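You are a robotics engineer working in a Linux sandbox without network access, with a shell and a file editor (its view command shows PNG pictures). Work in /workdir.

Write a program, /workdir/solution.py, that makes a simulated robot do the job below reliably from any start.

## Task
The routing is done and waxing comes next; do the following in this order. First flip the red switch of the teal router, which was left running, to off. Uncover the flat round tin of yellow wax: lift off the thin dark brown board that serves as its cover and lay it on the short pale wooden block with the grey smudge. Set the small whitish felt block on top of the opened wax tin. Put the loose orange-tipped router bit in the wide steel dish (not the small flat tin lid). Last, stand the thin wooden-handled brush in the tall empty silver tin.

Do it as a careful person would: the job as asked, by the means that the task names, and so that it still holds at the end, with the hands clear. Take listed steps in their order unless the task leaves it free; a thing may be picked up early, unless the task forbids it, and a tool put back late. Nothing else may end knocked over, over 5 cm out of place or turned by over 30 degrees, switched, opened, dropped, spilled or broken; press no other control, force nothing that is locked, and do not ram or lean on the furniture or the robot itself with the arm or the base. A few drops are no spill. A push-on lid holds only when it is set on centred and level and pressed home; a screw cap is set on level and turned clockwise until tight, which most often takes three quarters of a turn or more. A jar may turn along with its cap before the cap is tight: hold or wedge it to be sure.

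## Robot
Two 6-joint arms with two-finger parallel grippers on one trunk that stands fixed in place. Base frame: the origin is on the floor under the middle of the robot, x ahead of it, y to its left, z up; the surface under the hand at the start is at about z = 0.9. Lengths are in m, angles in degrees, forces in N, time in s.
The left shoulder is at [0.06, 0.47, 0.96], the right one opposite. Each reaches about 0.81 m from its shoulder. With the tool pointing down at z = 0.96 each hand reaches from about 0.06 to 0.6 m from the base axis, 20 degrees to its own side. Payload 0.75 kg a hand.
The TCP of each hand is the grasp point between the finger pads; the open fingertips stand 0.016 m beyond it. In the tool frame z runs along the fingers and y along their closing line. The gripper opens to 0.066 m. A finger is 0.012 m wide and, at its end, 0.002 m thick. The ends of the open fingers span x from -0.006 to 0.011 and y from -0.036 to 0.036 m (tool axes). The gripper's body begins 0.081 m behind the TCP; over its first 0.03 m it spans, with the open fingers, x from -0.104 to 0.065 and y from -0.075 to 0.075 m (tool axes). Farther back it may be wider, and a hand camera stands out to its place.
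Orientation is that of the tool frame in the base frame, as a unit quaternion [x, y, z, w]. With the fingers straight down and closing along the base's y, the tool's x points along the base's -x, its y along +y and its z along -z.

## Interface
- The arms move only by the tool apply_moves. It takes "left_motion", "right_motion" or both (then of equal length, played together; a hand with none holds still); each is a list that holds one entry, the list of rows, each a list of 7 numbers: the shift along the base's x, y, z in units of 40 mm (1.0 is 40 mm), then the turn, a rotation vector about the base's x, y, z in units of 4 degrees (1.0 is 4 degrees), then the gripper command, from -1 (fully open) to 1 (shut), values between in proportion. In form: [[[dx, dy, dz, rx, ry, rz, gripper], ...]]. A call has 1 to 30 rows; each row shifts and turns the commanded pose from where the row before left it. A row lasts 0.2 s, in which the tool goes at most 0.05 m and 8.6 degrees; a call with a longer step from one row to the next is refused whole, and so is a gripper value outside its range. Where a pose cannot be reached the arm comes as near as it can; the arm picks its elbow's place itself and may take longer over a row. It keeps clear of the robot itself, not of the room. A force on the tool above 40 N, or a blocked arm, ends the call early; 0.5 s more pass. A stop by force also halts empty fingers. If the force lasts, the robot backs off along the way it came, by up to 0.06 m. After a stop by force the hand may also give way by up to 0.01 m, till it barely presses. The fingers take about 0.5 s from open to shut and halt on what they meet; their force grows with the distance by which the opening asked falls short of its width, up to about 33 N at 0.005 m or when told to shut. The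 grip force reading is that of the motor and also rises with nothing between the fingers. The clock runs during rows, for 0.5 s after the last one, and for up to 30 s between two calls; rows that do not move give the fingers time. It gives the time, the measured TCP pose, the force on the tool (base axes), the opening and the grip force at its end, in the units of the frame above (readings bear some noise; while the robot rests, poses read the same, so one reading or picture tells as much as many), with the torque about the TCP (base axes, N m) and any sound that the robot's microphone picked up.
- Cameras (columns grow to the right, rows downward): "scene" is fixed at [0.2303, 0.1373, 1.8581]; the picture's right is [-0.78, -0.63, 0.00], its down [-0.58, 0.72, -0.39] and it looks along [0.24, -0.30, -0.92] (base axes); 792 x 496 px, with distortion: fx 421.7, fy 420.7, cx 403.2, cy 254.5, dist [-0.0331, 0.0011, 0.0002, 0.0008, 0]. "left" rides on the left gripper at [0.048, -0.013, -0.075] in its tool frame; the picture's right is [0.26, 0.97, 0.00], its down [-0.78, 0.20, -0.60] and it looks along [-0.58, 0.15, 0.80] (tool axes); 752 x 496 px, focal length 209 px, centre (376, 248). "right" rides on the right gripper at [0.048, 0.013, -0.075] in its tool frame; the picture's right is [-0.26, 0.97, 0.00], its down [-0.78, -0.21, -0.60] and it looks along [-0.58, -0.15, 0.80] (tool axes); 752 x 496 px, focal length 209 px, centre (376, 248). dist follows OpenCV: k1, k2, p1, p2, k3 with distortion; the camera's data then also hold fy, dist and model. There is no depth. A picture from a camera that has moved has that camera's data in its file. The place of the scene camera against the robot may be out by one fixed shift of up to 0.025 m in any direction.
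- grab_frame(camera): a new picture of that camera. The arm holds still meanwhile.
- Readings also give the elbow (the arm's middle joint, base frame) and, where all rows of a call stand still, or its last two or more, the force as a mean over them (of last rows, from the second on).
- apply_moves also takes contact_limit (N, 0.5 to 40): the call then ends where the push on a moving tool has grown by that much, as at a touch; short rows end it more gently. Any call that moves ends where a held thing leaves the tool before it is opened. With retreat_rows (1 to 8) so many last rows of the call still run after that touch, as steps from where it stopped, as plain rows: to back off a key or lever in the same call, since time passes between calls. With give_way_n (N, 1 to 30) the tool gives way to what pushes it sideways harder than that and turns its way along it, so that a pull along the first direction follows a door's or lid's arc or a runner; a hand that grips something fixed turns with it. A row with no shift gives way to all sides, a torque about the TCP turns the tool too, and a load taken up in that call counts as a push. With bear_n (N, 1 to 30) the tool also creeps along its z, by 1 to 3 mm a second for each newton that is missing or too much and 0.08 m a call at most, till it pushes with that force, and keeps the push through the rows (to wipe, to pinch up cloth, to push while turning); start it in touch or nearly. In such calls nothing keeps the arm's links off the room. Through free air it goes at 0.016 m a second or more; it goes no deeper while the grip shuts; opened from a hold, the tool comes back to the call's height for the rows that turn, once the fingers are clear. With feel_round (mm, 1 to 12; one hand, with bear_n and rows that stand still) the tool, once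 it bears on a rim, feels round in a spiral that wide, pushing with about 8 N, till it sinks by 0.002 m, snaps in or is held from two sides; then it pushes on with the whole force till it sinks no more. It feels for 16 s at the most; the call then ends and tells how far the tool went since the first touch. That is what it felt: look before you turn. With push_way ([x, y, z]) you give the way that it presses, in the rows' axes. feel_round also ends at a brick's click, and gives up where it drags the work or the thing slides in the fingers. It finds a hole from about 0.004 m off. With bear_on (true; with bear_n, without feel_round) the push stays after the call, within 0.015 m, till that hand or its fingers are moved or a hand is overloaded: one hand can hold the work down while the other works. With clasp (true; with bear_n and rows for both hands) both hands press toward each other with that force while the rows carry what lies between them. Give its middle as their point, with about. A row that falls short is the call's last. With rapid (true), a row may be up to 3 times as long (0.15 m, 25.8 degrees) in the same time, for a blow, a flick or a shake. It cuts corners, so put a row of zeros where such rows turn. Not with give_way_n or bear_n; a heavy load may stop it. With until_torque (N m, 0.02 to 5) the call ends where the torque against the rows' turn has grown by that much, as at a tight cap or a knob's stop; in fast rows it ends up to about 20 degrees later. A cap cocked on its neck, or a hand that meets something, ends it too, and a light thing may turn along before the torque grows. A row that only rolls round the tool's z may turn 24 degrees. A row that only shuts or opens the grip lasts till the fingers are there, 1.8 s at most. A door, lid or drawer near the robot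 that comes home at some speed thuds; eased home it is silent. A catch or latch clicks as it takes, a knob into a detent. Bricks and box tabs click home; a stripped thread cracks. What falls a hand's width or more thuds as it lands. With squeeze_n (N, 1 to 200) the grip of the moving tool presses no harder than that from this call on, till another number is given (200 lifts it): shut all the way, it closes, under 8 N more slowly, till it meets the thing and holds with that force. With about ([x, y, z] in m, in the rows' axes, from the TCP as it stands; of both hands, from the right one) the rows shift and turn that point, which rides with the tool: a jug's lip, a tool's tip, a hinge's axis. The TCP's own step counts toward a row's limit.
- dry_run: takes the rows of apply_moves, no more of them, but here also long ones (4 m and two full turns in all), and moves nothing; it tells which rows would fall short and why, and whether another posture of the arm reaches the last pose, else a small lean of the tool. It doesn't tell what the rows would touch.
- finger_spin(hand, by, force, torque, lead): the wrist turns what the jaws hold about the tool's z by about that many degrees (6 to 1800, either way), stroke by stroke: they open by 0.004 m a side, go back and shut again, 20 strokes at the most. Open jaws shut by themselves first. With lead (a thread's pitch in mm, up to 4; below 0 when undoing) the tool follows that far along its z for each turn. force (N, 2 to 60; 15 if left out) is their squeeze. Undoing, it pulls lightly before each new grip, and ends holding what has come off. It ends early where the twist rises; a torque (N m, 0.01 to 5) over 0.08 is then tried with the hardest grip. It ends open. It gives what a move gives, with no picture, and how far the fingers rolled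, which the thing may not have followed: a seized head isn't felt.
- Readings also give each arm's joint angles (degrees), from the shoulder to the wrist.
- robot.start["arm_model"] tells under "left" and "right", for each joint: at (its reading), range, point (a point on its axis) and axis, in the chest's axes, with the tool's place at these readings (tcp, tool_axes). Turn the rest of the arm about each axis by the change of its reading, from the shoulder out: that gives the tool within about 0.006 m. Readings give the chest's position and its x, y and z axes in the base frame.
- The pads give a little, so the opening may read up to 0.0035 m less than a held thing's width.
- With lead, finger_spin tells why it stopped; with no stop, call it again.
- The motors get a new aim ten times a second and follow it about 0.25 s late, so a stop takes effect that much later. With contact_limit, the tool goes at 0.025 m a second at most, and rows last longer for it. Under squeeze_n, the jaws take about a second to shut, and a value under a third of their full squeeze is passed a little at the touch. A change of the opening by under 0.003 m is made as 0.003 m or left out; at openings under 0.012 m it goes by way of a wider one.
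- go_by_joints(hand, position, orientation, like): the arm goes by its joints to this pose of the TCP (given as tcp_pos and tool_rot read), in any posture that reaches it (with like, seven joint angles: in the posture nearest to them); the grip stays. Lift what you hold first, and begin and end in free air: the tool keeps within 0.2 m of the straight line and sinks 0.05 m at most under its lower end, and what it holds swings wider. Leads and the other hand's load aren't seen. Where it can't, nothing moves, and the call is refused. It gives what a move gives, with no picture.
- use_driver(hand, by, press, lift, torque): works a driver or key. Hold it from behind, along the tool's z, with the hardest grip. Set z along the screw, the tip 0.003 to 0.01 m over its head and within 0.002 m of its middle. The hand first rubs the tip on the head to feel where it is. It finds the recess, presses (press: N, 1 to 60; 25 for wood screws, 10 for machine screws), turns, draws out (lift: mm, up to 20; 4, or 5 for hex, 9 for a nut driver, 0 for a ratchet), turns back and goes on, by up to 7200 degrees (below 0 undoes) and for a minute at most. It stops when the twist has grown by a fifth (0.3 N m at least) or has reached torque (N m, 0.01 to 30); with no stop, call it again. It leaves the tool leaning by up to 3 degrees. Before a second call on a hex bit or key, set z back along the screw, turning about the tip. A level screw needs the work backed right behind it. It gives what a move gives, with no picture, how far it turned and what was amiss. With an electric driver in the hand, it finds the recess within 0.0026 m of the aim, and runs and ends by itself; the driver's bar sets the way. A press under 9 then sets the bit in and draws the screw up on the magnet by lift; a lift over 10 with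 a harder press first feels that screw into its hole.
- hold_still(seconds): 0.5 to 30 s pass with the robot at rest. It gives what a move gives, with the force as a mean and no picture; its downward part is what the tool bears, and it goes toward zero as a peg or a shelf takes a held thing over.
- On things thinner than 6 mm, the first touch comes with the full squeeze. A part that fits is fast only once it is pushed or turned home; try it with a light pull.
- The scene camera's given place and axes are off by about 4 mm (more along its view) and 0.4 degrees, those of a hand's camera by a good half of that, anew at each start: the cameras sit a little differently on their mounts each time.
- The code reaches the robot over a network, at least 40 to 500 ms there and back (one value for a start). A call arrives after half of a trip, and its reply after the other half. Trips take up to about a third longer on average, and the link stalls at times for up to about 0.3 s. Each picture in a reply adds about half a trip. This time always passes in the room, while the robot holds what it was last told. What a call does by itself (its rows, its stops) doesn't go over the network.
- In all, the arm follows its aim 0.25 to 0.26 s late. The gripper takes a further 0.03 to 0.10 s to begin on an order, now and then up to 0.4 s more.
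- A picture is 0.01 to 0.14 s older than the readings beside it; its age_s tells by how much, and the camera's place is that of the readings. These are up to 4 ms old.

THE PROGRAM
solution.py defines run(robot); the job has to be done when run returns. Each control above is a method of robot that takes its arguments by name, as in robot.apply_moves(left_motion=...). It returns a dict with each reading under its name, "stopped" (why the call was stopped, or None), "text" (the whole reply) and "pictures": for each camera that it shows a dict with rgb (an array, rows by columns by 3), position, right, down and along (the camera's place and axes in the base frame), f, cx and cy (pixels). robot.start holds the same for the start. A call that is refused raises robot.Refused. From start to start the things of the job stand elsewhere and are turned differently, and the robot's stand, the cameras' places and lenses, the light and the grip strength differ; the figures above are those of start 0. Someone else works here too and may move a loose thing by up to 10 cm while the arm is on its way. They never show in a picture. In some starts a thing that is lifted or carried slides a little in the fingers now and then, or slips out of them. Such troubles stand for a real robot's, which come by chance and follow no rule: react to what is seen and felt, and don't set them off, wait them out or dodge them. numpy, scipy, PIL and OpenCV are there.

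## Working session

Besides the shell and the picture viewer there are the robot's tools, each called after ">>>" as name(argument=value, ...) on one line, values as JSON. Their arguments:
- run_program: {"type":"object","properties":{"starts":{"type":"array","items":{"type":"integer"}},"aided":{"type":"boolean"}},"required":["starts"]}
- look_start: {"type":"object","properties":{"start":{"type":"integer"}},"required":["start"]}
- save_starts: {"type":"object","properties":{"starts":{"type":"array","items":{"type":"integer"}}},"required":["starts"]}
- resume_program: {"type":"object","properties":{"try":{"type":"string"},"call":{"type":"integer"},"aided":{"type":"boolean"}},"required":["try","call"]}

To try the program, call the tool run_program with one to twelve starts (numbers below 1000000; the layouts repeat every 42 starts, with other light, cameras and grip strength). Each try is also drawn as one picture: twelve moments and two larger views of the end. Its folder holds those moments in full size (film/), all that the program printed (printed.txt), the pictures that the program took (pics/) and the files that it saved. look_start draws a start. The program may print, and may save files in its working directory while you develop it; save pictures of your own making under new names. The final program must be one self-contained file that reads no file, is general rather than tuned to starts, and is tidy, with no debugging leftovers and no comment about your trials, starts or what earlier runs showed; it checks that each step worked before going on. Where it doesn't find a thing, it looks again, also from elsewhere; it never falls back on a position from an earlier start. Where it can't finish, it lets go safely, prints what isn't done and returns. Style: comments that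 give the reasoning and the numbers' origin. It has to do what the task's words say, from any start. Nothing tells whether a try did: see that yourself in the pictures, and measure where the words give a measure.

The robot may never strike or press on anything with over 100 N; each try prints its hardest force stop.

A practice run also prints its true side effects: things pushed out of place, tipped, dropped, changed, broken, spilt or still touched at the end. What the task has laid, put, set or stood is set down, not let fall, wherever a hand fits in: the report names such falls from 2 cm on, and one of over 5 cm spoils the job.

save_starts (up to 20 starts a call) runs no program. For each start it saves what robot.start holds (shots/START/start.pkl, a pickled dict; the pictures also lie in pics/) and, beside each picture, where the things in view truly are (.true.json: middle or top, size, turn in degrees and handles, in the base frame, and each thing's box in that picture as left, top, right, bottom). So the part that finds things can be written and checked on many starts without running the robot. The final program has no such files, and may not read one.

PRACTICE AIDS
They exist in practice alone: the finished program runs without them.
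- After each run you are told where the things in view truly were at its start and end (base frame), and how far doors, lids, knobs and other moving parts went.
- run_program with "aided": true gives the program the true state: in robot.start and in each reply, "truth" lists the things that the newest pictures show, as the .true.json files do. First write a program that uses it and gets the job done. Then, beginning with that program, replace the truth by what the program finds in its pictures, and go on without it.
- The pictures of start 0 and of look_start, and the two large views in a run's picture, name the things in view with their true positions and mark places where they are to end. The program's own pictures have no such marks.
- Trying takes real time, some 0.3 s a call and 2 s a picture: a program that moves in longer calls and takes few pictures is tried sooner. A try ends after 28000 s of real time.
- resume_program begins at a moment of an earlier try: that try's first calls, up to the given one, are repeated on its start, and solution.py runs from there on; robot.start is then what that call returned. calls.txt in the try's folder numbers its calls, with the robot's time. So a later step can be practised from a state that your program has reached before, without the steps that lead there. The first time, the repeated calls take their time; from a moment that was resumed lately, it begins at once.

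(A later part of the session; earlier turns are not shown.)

```bash
cd /workdir; cat src/e_planner.py
```

```text
# ---------------------------------------------------------------- planning

WIDTH = {'board': 0.05, 'felt': 0.045, 'bit': 0.018, 'brush': 0.013}        # where it is gripped
GAPE = {'board': WIDEST, 'felt': WIDEST, 'bit': 0.046, 'brush': 0.042}      # jaws on the way in and out
STAND_OFF = 0.07        # back along the fingers: from there the hand's camera sees the thing between them
ROOM = 0.02             # a gap that is safe with all errors of sight and motion together
UP = np.array([0.0, 0.0, 1.0])
# Out to the side and high: the scene camera sees past the arm, and the other arm has the bench to itself.
PARK = np.array([-35, -18, 80, 0, 112, -5]) * DEG
SWING = np.array([0.6, 0.6, 0.45, 0.2, 0.25, 0.12])     # how far each joint carries the hand, per radian

# Where a tool does its work, the way it goes on from there (as offsets), and where its load is to end.
Station = namedtuple('Station', 'cost side tool leg into', defaults=[None])
NOWHERE = Station(np.inf, None, None, None)


def grasps(name, pose):
    """Ways to take a thing: the tool's poses, the thing's poses in the tool, and their drawbacks.

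    The jaws close across the thing's narrow side (y) and may tilt about that line. For a thing in a
    corner they may also come skewed or canted sideways: closing squares it up.
    """
    upright = name == 'bit' and abs(pose[2, 2]) > 0.7       # on its shank or, after a fall, on its head
    # The board and felt are best held in the middle. The brush is held where 0.1 m of its handle
    # stays free to go into the tin. The bit is held by its head; upright, from any side.
    places = {'board': [0, -0.02, 0.02, -0.04, 0.04], 'felt': [0, -0.01, 0.01, -0.02, 0.02],
              'brush': [0.03, 0.052, 0, -0.04, -0.07], 'bit': [0]}[name]
    skews = np.arange(0, 180, 15) if upright else [0, -10, 10] if name == 'board' else [0, -11, 11, -23, 23]
    cants = {'board': [0], 'felt': [0, -9, 9], 'brush': [0, -15, 15], 'bit': [0, -15, 15]}[name]
    along, skew, cant, tilt, flip = combinations(places, np.multiply(skews, DEG), np.multiply(cants, DEG),
                                                 np.arange(-72, 73, 8) * DEG, [0, np.pi])
    drawback = 2 * ((along - places[0]) / SKINS[name][:, 0].max()) ** 2 + 0.5 * tilt ** 2 + 8 * np.abs(cant)
    if upright:
        pose = pose @ turn('z', skew)
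        seat = pose @ shift(z=0.02) @ turn('y', np.pi * (pose[0, 2, 2] < 0))
    else:
        drawback += (skew / (12 * DEG)) ** 2
        if name == 'bit':       # lying, it is spun about its axis so that x points down
            pose = pose @ turn('z', np.arctan2(-pose[2, 1], -pose[2, 0]))
        seat = (pose @ shift(z=0.02) @ turn('y', -90 * DEG) if name == 'bit' else pose @ shift(along)) @ turn('z', skew)
    # The lower corner of the 12 mm wide fingertips goes to 3 mm over the board's underside (the tin
    # is below), 5 mm over the felt's (less for the lower finger when canted), and right down to the
    # bench for the brush, which is 8 mm thin. The bit's head lies 7 mm inside the tips.
    lowest = {'board': -0.003, 'felt': -0.005, 'brush': -0.0035, 'bit': -0.008}[name]
    inside = 0.007 if name == 'bit' else 0.0
    height = lowest + 0.006 * np.abs(np.sin(tilt)) + inside * np.cos(tilt) + WIDTH[name] / 2 * np.abs(cant)
    tools = (seat @ shift(z=np.maximum(height, 0) if name == 'bit' else height) @ turn('x', cant)
             @ pointing(0.0, tilt, flip) @ shift(-PAD_X, 0, inside - TIP))
    grips = squared(inv(tools) @ pose)
    if name == 'brush':         # with the handle on the camera's side, that would hang under the hand, blind to the tin
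        drawback += 1.0 * (grips[:, 0, 0] < 0)
    return tools, grips, drawback


def squared(grips):
    """A thing's poses in the tool once the pads have centred it and turned its sides parallel to them."""
    across = grips[..., :3, 1]
    axis = np.cross(across, np.sign(across[..., 1:2]) * [0, 1, 0])
    turned = Rotation.from_rotvec(unit(axis) * np.arcsin(length(axis))[..., None]).as_matrix()
    tips = np.array([PAD_X, 0, TIP])
    offset = np.einsum('...ij,...j->...i', turned, grips[..., :3, 3] - tips)
    return pose_of((tips + offset) * [1, 0, 1], turned @ grips[..., :3, :3])


def goals(name, destination):
    """Poses in which a thing may be let go at its destination, and their drawbacks."""
    over = shift(*destination[:3, 3]) @ turn('z', np.arctan2(destination[1, 0], destination[0, 0]))
    yaws = np.arange(0, 360, 15) * DEG
    if name == 'board':         # best along the block and in its middle
        yaw, slide, lean = combinations(yaws, [0, -0.025, 0.025], np.array([0, -6, 6]) * DEG)
        poses = resting(name, BLOCK_TOP, over @ shift(slide) @ turn('z', yaw) @ turn('y', lean))
        return poses, 1.2 * np.abs(np.sin(yaw)) + 30 * np.abs(slide) + 15 * np.abs(lean)
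    if name == 'felt':
        yaw, lean = combinations(yaws, np.array([0, -8, 8, -16, 16]) * DEG)
        return resting(name, WAX_TOP, over @ turn('z', yaw) @ turn('y', lean)), 8 * np.abs(lean)
    if name == 'bit':           # laid down, or on its head: on its 6 mm shank it would topple as the jaws open
        yaw, lean = combinations(yaws, np.array([60, 70, 80, 90, 100, 110, 120, 180, 240, 250, 260, 270, 280, 290, 300]) * DEG)
        poses = resting(name, DISH_FLOOR, over @ turn('z', yaw) @ turn('y', lean) @ shift(z=-0.01))
        return poses, np.minimum(5 * np.cos(lean) ** 2, 1 + 4 * np.abs(np.sin(lean)))
    # Bristles up. Crossing the tin's axis at half its depth, the handle keeps off both rim and wall.
    yaw, lean = combinations(yaws, np.array([0, -9, 9, -18, 18]) * DEG)
    poses = resting(name, TIN_FLOOR, over @ turn('z', yaw) @ turn('y', lean - 90 * DEG) @ shift(0.086 - 0.042))
    return poses, 6 * lean ** 2


def strain(joints):
    """How awkward postures are: near the joints' ends or with the forearm rolled over; inf if impossible."""
    margin = np.minimum(joints - LOWEST, HIGHEST - joints)
    cost = (np.clip(1 - margin / (15 * DEG), 0, 1) ** 2).sum(-1) + 0.15 * joints[..., 3] ** 2
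    return np.where(margin.min(-1) < 0, np.inf, cost)


def smooth(joints):
    """Whether no joint leaps along a way (the last axis but one), as it would round its range's end."""
    return np.abs(np.diff(joints, axis=-2)).max((-1, -2)) < 50 * DEG


def tightness(gaps, room):
    return np.clip(1 - gaps / room, 0, None) ** 2


def cheapest(bounds, full_cost, batch, patience):
    """The index with the least full cost, and that cost, given lower bounds; None if all are inf."""
    order = np.argsort(bounds)[:np.isfinite(bounds).sum()]
    best, least = None, np.inf
    for first in range(0, min(len(order), 12 * patience), batch):
        some = order[first:first + batch]
        if bounds[some[0]] >= least - 0.2 - first / patience:   # the longer the search, the less is left to gain
            break
        costs = full_cost(some)
        if costs.min() < least:
            best, least = some[costs.argmin()], costs.min()
    return best, least


class Planner:
    """Chooses grasps, set-downs, viewpoints and ways, all in true joints and poses."""

    def __init__(self, belief):
        self.belief = belief
        self.whim = 0       # grows with each failure, so that a plan that failed is not simply repeated

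    def bias(self, side, tools, like):
        """What counts against tool poses besides their merits: chance, and being far from one already reached."""
        bias = self.whim * self.belief.random.random(len(tools))
        return bias if like is None else np.minimum(60 * apart(tools, like.tool), 2) + 2 * (side != like.side)

    def joints(self, side, tools):
        return joints_for(side, shift(*-self.belief.errors[side][6:]) @ tools)

    def distances(self, points, name):
        """From points to a thing, as far as they are within twice ROOM of it."""
        pose = self.belief.where(name)
        extent = place(pose, SKINS[name])
        near = ((points > extent.min(0) - 2 * ROOM) & (points < extent.max(0) + 2 * ROOM)).all(-1)
        distance, local = np.full(near.shape, 2 * ROOM), place(inv(pose), points[near])
        distance[near] = np.min([solid.distance(local) for solid in self.belief.shapes[name]], 0)
        return distance

    def gaps(self, side, joints, opening, load=None, grips=None, touch=()):
        """The gap (up to twice ROOM) to the bench, the clutter and each thing, for each set of joints.

        What is listed in touch may be met by the fingertips and the load, but not by the rest.
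        """
        belief = self.belief
        _, fore, tool = links(side, joints.reshape(-1, 6))
        hand = gripper_skin(opening)
        hand = hand[np.argsort(hand[:, 2])]
        firm = len(FOREARM_SKIN) + (hand[:, 2] < -0.012).sum()
        parts = [place(fore, FOREARM_SKIN), place(tool, hand)]
        if load:
            parts.append(place(tool @ np.broadcast_to(grips, joints.shape[:-1] + (4, 4)).reshape(-1, 4, 4), SKINS[load]))
        cloud = np.concatenate(parts, 1) + belief.errors[side][6:]
        # The load may start out touching its neighbours, so it is granted the error of sight.
        slack = np.where(np.arange(cloud.shape[1]) < len(FOREARM_SKIN) + len(hand), 0, 0.005)
        gaps = [(cloud[..., 2] - BENCH + slack)[:, :firm if 'bench' in touch else None].min(1),
                np.maximum(belief.clutter_distance(cloud).min(1), 0.008)]       # known only roughly: never a bar
        for name in belief.things():
            if name != load and name not in belief.holder:
                some = slice(firm if name in touch else None)
                gaps.append((self.distances(cloud[:, some], name) + slack[some]).min(1))
        return np.minimum(gaps, 2 * ROOM).T.reshape(joints.shape[:-1] + (-1,))

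    def brink(self, loads):
        """How near loads are to the bench's edge (0 to 1): one that slips out may bounce and roll 0.1 m."""
        return tightness(self.belief.mapped(self.belief.inland, loads[..., :3, 3]), 0.1)

    def leg_cost(self, side, tools, offsets, *hand):
        """The cost of straight legs from tool poses through these offsets (pose, step, xyz)."""
        joints = self.joints(side, shift(*np.moveaxis(offsets, -1, 0)) @ tools[:, None])
        gaps = self.gaps(side, joints, *hand).min(1)
        cost = strain(joints).max(1) / 2 + 6 * tightness(gaps, ROOM).sum(1)
        return np.where((gaps.min(1) > 0.002) & smooth(joints), cost, np.inf)

    def station_cost(self, side, name, tools, grips, into=None):
        """The cost of taking or leaving a thing at tool poses, and the loaded leg's best corners for each.

        The empty hand comes or goes along its fingers. The load goes up; or back, if something is
        overhead; or low and inwards, if it lies at the bench's edge.
        """
        back = -tools[:, None, :3, 2]
        touch = ('bench', name, into or ('wax tin' if name == 'board' else None))
        cost = self.leg_cost(side, tools, back * np.array([[0], [0.015], [0.04], [STAND_OFF]]), GAPE[name], None, None, touch)
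        steps = np.array([[0], [0.3], [0.6], [1]])
        if into == 'tall tin':      # till the brush's end is 25 mm over the middle of the mouth
            ends = (tools @ grips @ shift(-0.086))[:, None, :3, 3]
            ways = [(self.belief.where(into)[:3, 3] + 0.0675 * UP - ends) * (0.11 + 0.89 * steps)]
        else:
            ways = [UP, back, back * [1, 1, 0] + 0.1 * UP, (1, 0, 0.1), (1, 0.8, 0.1), (1, -0.8, 0.1)]
            ways = [0.012 * UP + 0.05 * steps * unit(way + 0 * back) for way in ways]
        loaded = np.full((len(ways), len(tools)), np.inf)
        for i, way in enumerate(ways[:1 if into == 'dish' else None]):
            worth = np.isfinite(cost) & (loaded.min(0) > 1)
            if worth.any():
                loaded[i, worth] = (0.1 * i + 5 * self.brink(shift(*way[worth, -1].T) @ (tools @ grips)[worth])
                                    + self.leg_cost(side, tools[worth], way[worth], WIDTH[name], name, grips[worth, None], touch))
        return cost + loaded.min(0), np.array(ways)[loaded.argmin(0), np.arange(len(tools))][:, [0, -1]]

    def bound(self, side, tools):
        """A quick lower bound of station_cost."""
        return (strain(self.joints(side, tools @ shift(z=-STAND_OFF))) + strain(self.joints(side, tools))) / 2

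    def pick(self, name, targets, into, like=None):
        """The best station to take a thing so that it can be left at one of the targets.

        With like, a station that the hand has already gone to, those near it are preferred.
        """
        best = NOWHERE
        for side in SIDES:
            tools, grips, costs = grasps(name, self.belief.where(name))
            costs = costs + self.bias(side, tools, like)
            usable = np.isfinite(self.bound(side, tools))
            tools, grips, costs = tools[usable], grips[usable], costs[usable]
            _, firsts, kind = np.unique(grips.reshape(-1, 16).round(3), axis=0, return_index=True, return_inverse=True)
            onward = (self.bound(side, targets[0] @ inv(grips[firsts])[:, None]) + targets[1]).min(1, initial=np.inf)[kind]
            legs, leaving = np.zeros((len(tools), 2, 3)), {}

            def full_cost(some):
                cost, legs[some] = self.station_cost(side, name, tools[some], grips[some])
                cost += costs[some]
                total = np.full(len(some), np.inf)
                for k in np.argsort(cost + onward[some])[:6]:
                    if cost[k] + onward[some[k]] < min(best.cost, total.min() - 0.2):
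                        key = kind[some[k]]
                        leaving[key] = leaving.get(key) or self.leave(side, name, grips[some[k]], targets, into)
                        total[k] = cost[k] + leaving[key].cost
                return total

            bounds = costs + self.bound(side, tools) + onward
            i, cost = cheapest(np.where(bounds < best.cost, bounds, np.inf), full_cost, 40, 200)
            if cost < best.cost:
                best = Station(cost, side, tools[i], legs[i], into)
        return best

    def leave(self, side, name, grip, targets, into, like=None):
        """The best station to let go of a thing that is held like this."""
        tools = targets[0] @ inv(grip)
        flaws = targets[1] + (self.bias(side, tools, like) if like else 0)
        legs = np.zeros((len(tools), 2, 3))

        def full_cost(some):
            cost, legs[some] = self.station_cost(side, name, tools[some], np.tile(grip, (len(some), 1, 1)), into)
            return cost + flaws[some]

        i, cost = cheapest(self.bound(side, tools) + flaws, full_cost, 6, 20)
        return NOWHERE if i is None else Station(cost, side, tools[i], legs[i], into)

    def choose(self, name, plan):
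        """Plan for the thing's destination or, if that is awkward, for a stopover on the bench."""
        targets = goals(name, self.belief.where(DESTINATION[name]))
        best = plan(targets, DESTINATION[name])
        if best.cost > 4:
            stopover = plan(self.stopovers(name, targets), 'bench')
            best = stopover if stopover.cost + 3 + 3 * self.whim < best.cost else best
        return best

    def stopovers(self, name, targets):
        """Poses on free bench where a thing can be put down and taken anew, and the cost of going on from each."""
        belief = self.belief
        x, y, yaw = combinations(np.arange(0.36, 0.7, 0.04), np.arange(-0.4, 0.41, 0.04), np.arange(0, 360, 30) * DEG)
        poses = shift(x, y) @ turn('z', yaw) @ resting(name, BENCH, BIT_LYING if name == 'bit' else np.eye(4))
        skins = place(poses, SKINS[name])
        gaps = np.min([belief.clutter_distance(skins)] + [self.distances(skins, other) for other in belief.things()
                                                          if other != name], (0, 2))
        poses = poses[(gaps > 1.7 * ROOM) & belief.mapped(belief.bare, skins).all(1)]
        _, grips, drawback = grasps(name, np.eye(4) if name != 'bit' else BIT_LYING)
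        grips, drawback = grips[drawback < 0.7], drawback[drawback < 0.7]
        access = {side: self.bound(side, poses[:, None] @ inv(grips)) + drawback for side in SIDES}
        flaws = np.min([access[side] + (self.bound(side, targets[0] @ inv(grips)[:, None]) + targets[1]).min(1)
                        for side in SIDES], (0, 2))
        # The router is the one tall thing: beside it the hand has no choice of how to come.
        flaws += 8 * tightness(length((poses - belief.where('router'))[:, :2, 3]), 0.25) + 5 * self.brink(poses)
        # Either hand may be the one that brings it, so each gets its share of places that it reaches well.
        best = np.unique([np.argsort(flaws + np.median(access[side], 1).clip(0, 5))[:100] for side in SIDES])
        return poses[best], flaws[best]

    def flip(self, like=None):
        """The best station for the shut fingertips over the switch; its leg is the stroke downwards."""
        # The tips come between the paddle (0.147 m up) and the collar (0.168), 10 mm off the housing,
        # and go down and a little outwards, for leverage, to where the paddle's top is when it is off.
        azimuth, tilt, roll = (a * DEG for a in combinations(np.arange(-45, 46, 15), np.arange(50, 91, 5), np.arange(0, 360, 30)))
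        tools = self.belief.where('router') @ shift(-0.046, 0, 0.157) @ pointing(azimuth, tilt, roll) @ shift(-PAD_X, 0, -TIP)
        drawback = 2 * azimuth ** 2 + 4 * (tilt - 65 * DEG) ** 2 + 0.7 * np.cos(roll) ** 2
        stroke, best = rotate(self.belief.where('router'), np.array([-0.004, 0, -0.026])), NOWHERE
        for side in SIDES:
            flaws = drawback + self.bias(side, tools, like)

            def full_cost(some):
                back = -tools[some, None, :3, 2]
                way = back * np.array([[STAND_OFF], [0.03], [0], [0]]) + np.array([[0], [0], [0], [1]]) * stroke
                return (flaws[some] + self.leg_cost(side, tools[some], way, 0, None, None, ['router'])
                        + self.leg_cost(side, tools[some], back * [[STAND_OFF], [0.06]], WIDEST))

            i, cost = cheapest(self.bound(side, tools) + flaws, full_cost, 20, 100)
            if cost < best.cost:
                best = Station(cost, side, tools[i], stroke)
        return best

    def drag(self, name, like=None):
        """The best station to slide a thing out of a corner, with the shut fingertips pressed on its top."""
        belief, pose = self.belief, self.belief.where(name)
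        others = [other for other in belief.things() if other != name]
        heading, far = combinations(np.arange(0, 360, 15) * DEG, [0.04, 0.07, 0.1, 0.13])
        ways = far[:, None] * np.c_[np.cos(heading), np.sin(heading), 0 * far]
        swept = place(pose, SKINS[name]) + (ways[:, None] * np.linspace(0.15, 1, 7)[:, None])[:, :, None]
        gaps = np.min([belief.clutter_distance(swept)] + [self.distances(swept, other) for other in others], (0, 3))
        merit = (6 * far + 2 * tightness(gaps, ROOM / 2).max(1) + 3 * tightness(gaps[:, -1], 2 * ROOM)
                 + 25 * tightness(length((pose[:3, 3] + ways - belief.where('router')[:3, 3])[:, :2]), 0.2))
        if name == 'felt':      # if it has fallen on its edge, it tips over when drawn broadside
            merit -= 8 * np.abs(unit(ways) @ pose[:3, 2])
        # The bench is known to go on where it has been seen bare, and under the thing itself.
        on_bench = belief.mapped(belief.bare, swept[:, -1]).mean(1) > 0.6
        usable = np.flatnonzero(on_bench & (gaps.min(1) > -0.001))
        usable = usable[np.argsort(merit[usable])[:8]]
        way, along, azimuth, tilt, roll = combinations(usable, np.array([0, -0.45, 0.45]) * SKINS[name][:, 0].max(),
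                                                       np.arange(0, 360, 20) * DEG, np.array([15, 30, 45, 55]) * DEG,
                                                       np.arange(0, 360, 90) * DEG)
        body = SHAPES[name][0]
        spots = place(pose, body.surface_over(body.centre + np.outer(along, [1, 0, 0]), pose[2, :3]))
        spots[:, 2] += 0.005 * np.sin(tilt) * np.abs(np.cos(roll))      # the tips' lower corner touches first
        tools, best = shift(*spots.T) @ pointing(azimuth, tilt, roll) @ shift(-PAD_X, 0, -TIP), NOWHERE
        for side in SIDES:
            flaws = merit[way] + (along != 0) + tilt ** 2 + self.bias(side, tools, like)

            def full_cost(some):
                back, onward = -tools[some, None, :3, 2], ways[way[some], None]
                legs = [back * [[STAND_OFF], [0.03]], onward * [[0], [0.3], [0.6], [1]], onward + back * STAND_OFF]
                return (flaws[some] + self.leg_cost(side, tools[some], np.hstack(legs), 0, None, None, [name, 'bench'])
                        + self.leg_cost(side, tools[some], back * [[STAND_OFF], [0.06]], WIDEST) / 2)

            i, cost = cheapest(self.bound(side, tools) + flaws, full_cost, 40, 200)
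            if cost < best.cost:
                best = Station(cost, side, tools[i], ways[way[i]])
        return best

    def peek(self, station, name):
        """Joints near a set-down from which the hand's camera sees the destination past load and fingers."""
        belief, side = self.belief, station.side
        offsets = np.array(combinations(*[np.arange(-0.12, 0.121, 0.03)] * 2, [-0.04, 0, 0.04, 0.08]))
        tools = shift(*(station.leg[1][:, None] + offsets)) @ station.tool
        rim = place(belief.where(station.into), SKINS[station.into][SKINS[station.into][:, 2] > 0][::2])
        points, camera = place(inv(tools), rim).reshape(-1, 3), belief.poses[side + ' camera']
        seen = place(inv(camera), points)
        shown = (np.abs(seen[:, :2]) < seen[:, 2:] * [1.6, 1.05]).all(1)      # the field of view, less a margin
        for solid, pose in ([(solid, belief.poses[name]) for solid in SHAPES[name]]
                            + [(FINGERS[s], shift(y=s * WIDTH[name] / 2)) for s in FINGERS]):
            shown &= ~solid.hides(place(inv(pose), camera[None, :3, 3])[0], place(inv(pose), points))
        joints = self.joints(side, tools)
        flaws = (5 * np.maximum(0.85 - shown.reshape(len(tools), -1).mean(1), 0) + 8 * length(offsets.T)
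                 + strain(joints) / 2 + 5 * self.brink(tools @ belief.poses[name]))
        i, _ = cheapest(flaws, lambda some: flaws[some] + 10 * tightness(
            self.gaps(side, joints[some], WIDTH[name], name, belief.poses[name]), 1.5 * ROOM).sum(1), 10, 100)
        return joints[i]

    def viewpoint(self, side, point):
        """Joints from which this hand's camera sees a point from above; None if there are none."""
        azimuth, tilt, away = combinations(np.arange(-120, 121, 15) * DEG, np.array([0, 15, 30, 45]) * DEG, [0.16, 0.22, 0.28])
        joints = self.joints(side, shift(*point) @ pointing(azimuth, tilt) @ shift(0.03, 0, -away))
        flaws = strain(joints) + tilt + 6 * np.abs(away - 0.2) + self.whim * self.belief.random.random(len(tilt))
        for i in np.argsort(flaws)[:np.isfinite(flaws).sum()]:
            eye = (tool_at(side, joints[i]) @ self.belief.mount[side])[None, :3, 3]
            hidden = any(solid.hides(place(inv(pose), eye)[0], place(inv(pose), point[None]))[0]
                         for owner, solid, pose in self.belief.blockers(None) if owner == 'router')
            if not hidden and self.gaps(side, joints[i][None], WIDEST).min() > 1.9 * ROOM:
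                return joints[i]

    def route(self, side, goal):
        """Joint waypoints to the goal (up and back, across, down again), and the least gap between the ends."""
        load = self.belief.load(side)
        grip = self.belief.poses.get(load)

        def gaps_along(a, b):
            way = np.linspace(a, b, int(length((b - a) * SWING) / 0.02) + 2)
            return self.gaps(side, way, self.belief.opening[side], load, grip).min(1)

        def cost(a, b):
            gaps = gaps_along(a, b)
            risk = (30 * tightness(gaps, 2 * ROOM) + 600 * tightness(gaps, 0.012)).mean()
            if load:
                risk += 40 * self.brink(tool_at(side, np.linspace(a, b, 8)) @ grip).mean()
            return length((b - a) * SWING) * (3 + risk)

        def detours(joints):
            tool = tool_at(side, joints)
            up, back = combinations([0, 0.04, 0.09, 0.15, 0.22], [0, 0.07, 0.15])
            offsets = np.outer(UP, up) + np.outer(unit((shoulder(side) - tool[:3, 3]) * [1, 1, 0]), back)
            vias = np.vstack([joints, np.clip(joints_for(side, shift(*offsets[:, 1:]) @ tool), LOWEST, HIGHEST), PARK])
            return vias, np.array([cost(joints, via) for via in vias])

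        start = self.belief.true_joints(side)
        (outs, out_costs), (ins, in_costs) = detours(start), detours(goal)
        a, b = combinations(np.arange(len(outs)), np.arange(len(ins)))
        ends = out_costs[a] + in_costs[b]
        i, _ = cheapest(ends + 3 * length((outs[a] - ins[b]) * SWING),
                        lambda some: ends[some] + cost(outs[a[some[0]]], ins[b[some[0]]]), 1, 200)
        way = [start, outs[a[i]], ins[b[i]], goal]
        gaps = np.concatenate([gaps_along(*leg) for leg in zip(way, way[1:])])
        return np.array(way[1:]), gaps.min() - min(0, gaps[0], gaps[-1])
```

```bash
cd /workdir; cat src/f_arms.py src/g_job.py
```

```text
# ---------------------------------------------------------------- moving

class Trouble(Exception):
    """Something did not go as planned."""


ROW_UNITS = np.array([0.04] * 3 + [4 * DEG] * 3)
BRISK, STEADY, GENTLE = 0.75, 0.35, 0.14                # paces, as shares of the longest step a row may take


def play_and_droop(joints):
    """How far short of its command friction stops each joint, and how far the arm's weight turns it on.

    Measured by stepping each joint to and fro. At the shoulder both grow with the wrist's reach.
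    """
    reach = UPPER_ARM * np.sin(joints[1] + CRANK) + FOREARM * np.sin(joints[1] + joints[2])
    return np.array([[0.1, 0.48 + 1.45 * reach, 0.5, 0.12, 0.18, 0.1], [0, 3.1 * reach, 0.3, 0, 0, 0]]) * DEG


def row_share(steps):
    return np.maximum(length(steps[:, :3]) / 0.05, length(steps[:, 3:]) / (8.6 * DEG))


class Arms:
    """Turns ways in true joints into rows that make up for the joints' errors and play."""

    def __init__(self, robot, belief, planner):
        self.robot, self.belief, self.planner = robot, belief, planner
        self.slack = {side: np.zeros(6) for side in SIDES}      # where each command stands in the play, -1 to 1
        self.clicked = False
        self.jaws = {side: -1.0 for side in SIDES}

    def send(self, side, steps):
        rows = np.c_[steps / ROW_UNITS, np.full(len(steps), self.jaws[side])]
        reply = self.robot.apply_moves(**{side + '_motion': [rows.tolist()]})
        self.belief.read(reply)
        self.clicked |= 'click' in reply['text']
        if reply['stopped']:
            self.slack[side] = np.zeros(6)
            raise Trouble(reply['stopped'])

    def set_jaws(self, side, opening):
        jaws = 1 - 2 * opening / WIDEST
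        if jaws != self.jaws[side]:
            self.jaws[side] = jaws
            self.send(side, np.zeros((2, 6)))

    def follow(self, side, waypoints, pace):
        """Go through these joints, easing in and out."""
        corners = np.vstack([self.belief.joints[side], waypoints - self.belief.errors[side][:6]])
        way = np.vstack([np.linspace(a, b, 20, endpoint=False) for a, b in zip(corners, corners[1:])] + [corners[-1]])
        tools = tool_at(side, way)
        sizes = np.maximum(row_share(step_between(tools[:-1], tools[1:])), np.abs(np.diff(way, axis=0)).max(1) / (12 * DEG))
        marks = np.r_[0, np.cumsum(sizes + 1e-9)]
        count = int(marks[-1] / pace) + 3
        speeds = np.minimum(np.minimum(np.arange(count), np.arange(count)[::-1]) + 0.5, 2)
        way = np.stack([np.interp(np.r_[0, np.cumsum(speeds)] / speeds.sum(), marks / marks[-1], q) for q in way.T], -1)
        slack = [self.slack[side]]
        for step in np.diff(way, axis=0):       # a joint that turns back by 0.1 degrees has its play taken up
            slack.append(np.clip(slack[-1] + 2 * step / (0.1 * DEG), -1, 1))
        play, droop = np.moveaxis([play_and_droop(joints) for joints in way], 1, 0)
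        aims = tool_at(side, way + play * slack - droop)
        steps = step_between(aims[:-1], aims[1:])
        parts = np.ceil(row_share(steps) / 0.97 + 1e-9).astype(int)
        steps = np.repeat(steps / parts[:, None], parts, 0)
        self.slack[side] = slack[-1]
        for rows in np.array_split(steps, (len(steps) + 29) // 30):
            self.send(side, rows)

    def reach(self, side, tool, pace=GENTLE, within=0.002, tries=3):
        """Go straight to a tool pose, and correct what is left; returns how far off it stays."""
        for _ in range(tries):
            here = self.belief.where(side)
            if apart(here, tool) > within:
                joints = self.planner.joints(side, bend(here, np.outer([0.25, 0.5, 0.75, 1], step_between(here, tool))))
                if not smooth(np.vstack([self.belief.true_joints(side), joints])):
                    raise Trouble('the arm has no straight way there')
                self.follow(side, joints, pace)
            miss = apart(self.belief.where(side), tool)
            if miss > 0.012:        # more than friction explains: pushing on would only press harder
                break
        return miss

    def press_till_click(self, side, lowest):
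        """Move the command on downwards, about 5 N at a time, and a last time after the click; then take it back."""
        step, count = np.array([[0, 0, -0.0025, 0, 0, 0]] * 2), 0
        while count < 7 and self.belief.where(side)[2, 3] > lowest:
            count, done = count + 1, self.clicked
            self.send(side, step)
            if done:
                break
        self.send(side, -step * count)

    def travel(self, side, goal):
        """Go to these joints by a free way, with whatever the hand holds."""
        belief = self.belief
        if length((goal - belief.true_joints(side)) * SWING) > 0.004:
            waypoints, gap = self.planner.route(side, goal)
            if gap < -0.001:
                raise Trouble('no free way for the %s arm' % side)
            self.follow(side, waypoints, BRISK if gap > ROOM else STEADY)

    def park(self, *sides):
        for side in sides or SIDES:
            if length((PARK - self.belief.true_joints(side)) * SWING) > 0.06:
                self.travel(side, PARK)


# ---------------------------------------------------------------- the job

OTHER = {'left': 'right', 'right': 'left'}
# Spots on the bench at which the hands look to survey it; the first of each side covers its half.
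SURVEY = {side: [np.array([x, -sign * y, BENCH]) for x, y in [(0.5, 0.2), (0.42, 0), (0.62, 0.3), (0.6, 0.1), (0.4, 0.35)]]
          for side, sign in SIDES.items()}
ATTEMPTS = 8
CORNERED = 7        # a grasp that costs more has only millimetres to spare: the felt, which slides well, is drawn out first


class Job:
    def __init__(self, robot):
        self.robot = robot
        self.belief = Belief(robot.start)
        self.planner = Planner(self.belief)
        self.arms = Arms(robot, self.belief, self.planner)
        self.view = None
        self.drags = 0
        self.alarms = Counter()

    # ---- looking

    def look(self, camera, *wanted, everywhere=False):
        """Take a picture and learn from it; whether it shows the first of the wanted things."""
        picture = self.robot.grab_frame(camera=camera)['pictures'][camera]
        self.view, seen = self.belief.observe(camera, picture, wanted, everywhere)
        return bool(wanted) and wanted[0] in seen

    def go(self, side, joints):
        self.arms.park(OTHER[side])
        self.arms.travel(side, joints)

    def look_at(self, side, point, *wanted, everywhere=False):
        joints = self.planner.viewpoint(side, point)
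        if joints is None or self.belief.load(side):
            return False
        self.arms.set_jaws(side, WIDEST)
        self.go(side, joints)
        return self.look(side, *wanted, everywhere=everywhere)

    def overview(self, *wanted, everywhere=False):
        self.arms.park()
        seen = self.look('scene', *wanted, everywhere=everywhere)
        self.belief.map_bench(self.view)
        return seen

    def survey(self):
        """Find the things from above, and tie each arm to them by a look of its own."""
        self.overview(*SHAPES)
        self.find('router')
        for side in SIDES:
            self.look_at(side, SURVEY[side][0], *SHAPES)
        self.overview(*SHAPES)
        for name in SHAPES:         # all of them have to be steered round from the start
            self.find(name)
        return True

    def find(self, name):
        """Make sure that a thing's place is known: look round where it was, then all over the bench."""
        belief = self.belief
        if belief.knows(name):
            return
        if name in belief.poses:
            point = belief.where(name)[:3, 3]
            for side in sorted(SIDES, key=lambda side: length(point - shoulder(side))):
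                if self.look_at(side, point, name):
                    return
        if self.overview(name, everywhere=True):
            return
        for spots in zip(*SURVEY.values()):
            for side, point in zip(SIDES, spots):
                if self.look_at(side, point, name, everywhere=True):
                    return
        belief.refuted.clear()      # one of the places that were ruled out may have been right after all
        raise Trouble('the %s is nowhere to be seen' % name)

    def close_in(self, name, station, plan):
        """Go to just short of a station and look, planning anew till the plan holds from close by."""
        for _ in range(5):
            if station is NOWHERE:
                self.belief.missing.add(name)       # so that it is looked at anew
                raise Trouble('no hand can get at the %s' % name)
            side = station.side
            self.go(side, self.planner.joints(side, station.tool @ shift(z=-STAND_OFF)))
            self.arms.set_jaws(side, WIDEST)
            if not self.look(side, name):
                self.belief.refute(name)
                raise Trouble('the %s is not where it was' % name)
            before, station = station, plan(station)
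            if station.side == side and apart(station.tool, before.tool) < 0.015:
                return station
        raise Trouble('the %s does not keep still' % name)

    def home_in(self, name, station):
        """Come to 30 mm from a station and look once more; the station's tool pose as it then is."""
        pose = self.belief.where(name)
        self.arms.reach(station.side, station.tool @ shift(z=-0.03), STEADY, within=0.003, tries=2)
        if not self.look(station.side, name) or apart(self.belief.where(name), pose) > 0.012:
            raise Trouble('the %s has moved' % name)
        return self.belief.where(name) @ inv(pose) @ station.tool

    def back_off(self, side):
        """Draw the empty hand back along its fingers, as far as the arm allows, and open it."""
        tools = self.belief.where(side) @ shift(z=-STAND_OFF * np.array([1, 0.7, 0.4]))
        for tool in tools[np.isfinite(strain(self.planner.joints(side, tools)))][:1]:
            self.arms.reach(side, tool, STEADY, tries=1)
        self.arms.set_jaws(side, WIDEST)

    # ---- the switch

    def switch_is_off(self):
        """By the last picture: whether red shows where the paddle's end is when it is right down."""
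        self.view.blockers = [body for body in self.view.blockers if body[0] != 'router']
        end = PADDLE_OFF.spots[0][PADDLE_OFF.spots[0][:, 0] < -0.053]
        return (self.view.share_of('red', place(self.belief.where('router'), end)) or 0) > 0.6

    def switch_off(self):
        belief, arms = self.belief, self.arms
        self.find('router')
        station = self.close_in('router', self.planner.flip(), self.planner.flip)
        if self.switch_is_off():
            return True
        side = station.side
        arms.set_jaws(side, 0)
        tool = self.home_in('router', station)
        if arms.reach(side, tool) > 0.007:
            raise Trouble('the fingertips did not get over the switch')
        arms.clicked = False
        arms.reach(side, shift(*station.leg) @ tool, tries=1)
        # A stiff switch presses the router down on its springs, by up to 14 mm, before it goes over.
        arms.press_till_click(side, tool[2, 3] + station.leg[2] - 0.012)
        belief.shapes['router'][-1] = PADDLE_OFF
        self.back_off(side)
        return self.look(side, 'router') and self.switch_is_off()

    # ---- taking and leaving things

    def slide_out(self, name):
        """Slide a cornered thing into the open; False if there is no way to."""
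        def plan(like=None):
            return self.planner.drag(name, like)

        station = plan()
        if station is NOWHERE:
            return False
        self.drags += 1
        station = self.close_in(name, station, plan)
        self.arms.set_jaws(station.side, 0)
        tool = self.home_in(name, station)
        if self.arms.reach(station.side, tool) > 0.007:
            raise Trouble('the fingertips did not get on to the %s' % name)
        # The arm gives about 1 mm for each newton, so this presses with 7 N. It lets up again at the end.
        way = np.outer([0, 0.25, 0.5, 0.75, 1, 1], station.leg) - np.outer([1, 1, 1, 1, 1, 0], 0.007 * UP)
        self.belief.handled.add(name)
        self.arms.follow(station.side, self.planner.joints(station.side, shift(*way.T) @ tool), GENTLE)
        self.belief.put(name, shift(*station.leg) @ self.belief.where(name), RESTING_SPREAD)
        self.back_off(station.side)
        if not self.look(station.side, name):
            self.belief.missing.add(name)
        return True

    def take(self, name):
        """Grip a thing and lift it; False if it had to be slid out of a corner first."""
        belief, arms, planner = self.belief, self.arms, self.planner

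        def plan(like=None):
            return planner.choose(name, lambda targets, into: planner.pick(name, targets, into, like))

        station = plan()
        awkward = station.cost > CORNERED + 4 * self.drags or belief.where(name)[2, 2] < 0.9
        if (station is NOWHERE or name == 'felt' and awkward) and self.slide_out(name):
            return False
        station = self.close_in(name, station, plan)
        side = station.side
        arms.set_jaws(side, GAPE[name])
        tool = self.home_in(name, station)
        if arms.reach(side, tool) > 0.007:
            raise Trouble('the fingers did not get round the %s' % name)
        belief.handled.add(name)
        arms.set_jaws(side, 0)
        excess = belief.opening[side] - WIDTH[name]
        if not -0.007 < excess < 0.01:      # it reads up to 3.5 mm too small, and a thing held askew is wider
            belief.refute(name)
            raise Trouble('the fingers missed the %s' % name)
        hand, pose = belief.where(side), belief.where(name)
        if name == 'bit':       # round, so any spin will do: the one that has its y along the closing line
            pose = pose @ turn('z', np.arctan2(-pose[:3, 0] @ hand[:3, 1], pose[:3, 1] @ hand[:3, 1]))
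        grip = inv(hand) @ pose
        spread = HELD_SPREAD + np.abs(step_between(grip, squared(grip))) / 2
        belief.put(name, hand @ (grip if excess > 0.0025 else squared(grip)), spread, side)
        for corner, pace in zip(station.leg, (GENTLE, STEADY)):
            arms.reach(side, shift(*corner) @ tool, pace, tries=1)
        return True

    def watch(self, side, name, into):
        """Look at a load and where it is to go, from the hand or else from above; False if that is seen to be gone."""
        belief = self.belief
        # After three alarms it is the hand's own shadow that deceives, and the looks with the hand away are trusted.
        if into == 'bench' or self.alarms[into] >= 3:
            self.look(side, name)
            return True
        before = belief.where(into)[:3, 3]
        if not self.look(side, into, name):
            self.look('scene', into)
        self.alarms[into] += into in belief.missing or length(belief.where(into)[:3, 3] - before) > 0.015
        return into not in belief.missing

    def lower(self, name, station):
        """Bring a load to 12 mm over its place and look a last time; if that has gone, lift it again."""
        arms, side, alarms = self.arms, station.side, self.alarms[station.into]
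        near, far = (shift(*corner) @ station.tool for corner in station.leg)
        arms.reach(side, far, within=0.004, tries=2)
        if arms.reach(side, near, within=0.003, tries=2) < 0.015:
            self.watch(side, name, station.into)
            if self.alarms[station.into] == alarms:
                return True
        arms.reach(side, far, STEADY, tries=1)
        return False

    def leave(self, name, choose):
        """Carry a held thing to where it is to go, following that if it is moved, and set it down."""
        belief, arms, planner = self.belief, self.arms, self.planner
        side = belief.holder[name]

        def plan(like=None):
            if belief.opening[side] < 0.003:
                raise Trouble('the %s has slipped out' % name)
            station = choose(name, lambda targets, into: planner.leave(side, name, belief.poses[name], targets, into, like))
            if station is NOWHERE:
                raise Trouble('the %s cannot be set down as it is held' % name)
            return station

        self.look(side, name)
        station = plan()
        if station.into != 'bench':
            self.go(side, planner.peek(station, name))
            if not self.watch(side, name, station.into):
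                raise Trouble('the %s is not where it was' % station.into)
            station = plan(station)
        for _ in range(5):
            self.go(side, planner.joints(side, shift(*station.leg[1]) @ station.tool))
            if not self.watch(side, name, station.into):
                raise Trouble('the %s has been moved' % station.into)
            before, station = station, plan(station)
            if apart(station.tool, before.tool) < 0.015 and self.lower(name, station):
                break
        else:
            raise Trouble('the %s cannot be brought down on the %s' % (name, station.into))
        # Aiming 2 mm too low sets the thing down for certain, with a few newtons.
        arms.reach(side, shift(z=-0.002) @ station.tool, within=0.006, tries=2)
        belief.put(name, belief.where(name), LOOSE_SPREAD)
        if station.into == 'tall tin':
            belief.shapes['tall tin'] = FILLED_TIN
        arms.set_jaws(side, GAPE[name])
        self.back_off(side)
        if not self.look(side, name):
            belief.missing.add(name)

    def in_place(self, name):
        """Whether a thing was seen, since it was let go, resting well inside its destination."""
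        belief = self.belief
        if not belief.knows(name) or name in belief.holder or name not in belief.handled:
            return False
        pose, destination = belief.where(name), belief.where(DESTINATION[name])
        x, y, z = (inv(destination) @ pose)[:3, 3]
        if name == 'board':
            return abs(x) < 0.065 and abs(y) < 0.02 and abs(z - 0.016) < 0.006
        if name == 'felt':
            return np.hypot(x, y) < 0.022 and abs(z - 0.025) < 0.008
        if name == 'bit':
            return np.hypot(x, y) < 0.06
        foot = (pose @ shift(-0.086) - destination)[:3, 3]
        return pose[2, 0] > 0.7 and length(foot[:2]) < 0.034 and foot[2] < -0.02

    def transfer(self, name):
        belief = self.belief
        self.overview(name, *SHAPES)
        self.find(name)
        if self.in_place(name):
            return True
        self.find(DESTINATION[name])
        if name in belief.holder or self.take(name):
            self.leave(name, self.planner.choose)
        return self.in_place(name)

    # ---- keeping at it

    def recover(self):
        """After trouble, free each hand that holds nothing, so that the step can begin anew."""
        belief, arms = self.belief, self.arms
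        for side in SIDES:
            name = belief.load(side)
            if name and belief.opening[side] > 0.003:
                continue
            if name:        # it has slipped out, and lies somewhere below
                belief.put(name, shift(*belief.where(name)[:2, 3]) @ RESTS[name][-1][0], RESTING_SPREAD)
                belief.missing.add(name)
            elif belief.opening[side] > 0.003 and arms.jaws[side] == 1:       # shut on something, where it lies
                arms.set_jaws(side, min(WIDEST, belief.opening[side] + 0.025))
            if self.planner.gaps(side, belief.true_joints(side), belief.opening[side]).min() < ROOM:
                self.back_off(side)
            arms.set_jaws(side, WIDEST)

    def persist(self, step, *details):
        """Do a step again and again till it tells that it has worked; whether it did."""
        troubled = False
        for attempt in range(ATTEMPTS):
            self.planner.whim = 0.5 * attempt
            try:
                if troubled:
                    self.recover()
                troubled = False
                if step(*details):
                    return True
            except (Trouble, self.robot.Refused) as trouble:
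                print('Trouble:', trouble)
                troubled = True
        return False

    def clear_away(self):
        """Set down on the bench whatever is still held, and take the hands away."""
        def on_the_bench(name, plan):
            return plan(self.planner.stopovers(name, goals(name, self.belief.where(DESTINATION[name]))), 'bench')

        self.recover()
        for name in filter(None, map(self.belief.load, SIDES)):
            self.leave(name, on_the_bench)
        self.arms.park()
        return True


def run(robot):
    job = Job(robot)
    steps = [('find the things', job.survey), ('switch the router off', job.switch_off)]
    steps += [('move the %s to the %s' % pair, job.transfer, pair[0]) for pair in DESTINATION.items()]
    # Later steps may have disturbed earlier ones, so each thing is looked at once more with the hands away.
    steps += [('check the %s' % name, job.transfer, name) for name in DESTINATION]
    while steps and job.persist(*steps[0][1:]):
        steps.pop(0)
    job.persist(job.clear_away)
    print('Not done: ' + ', '.join(step[0] for step in steps) if steps else 'All done.')
```

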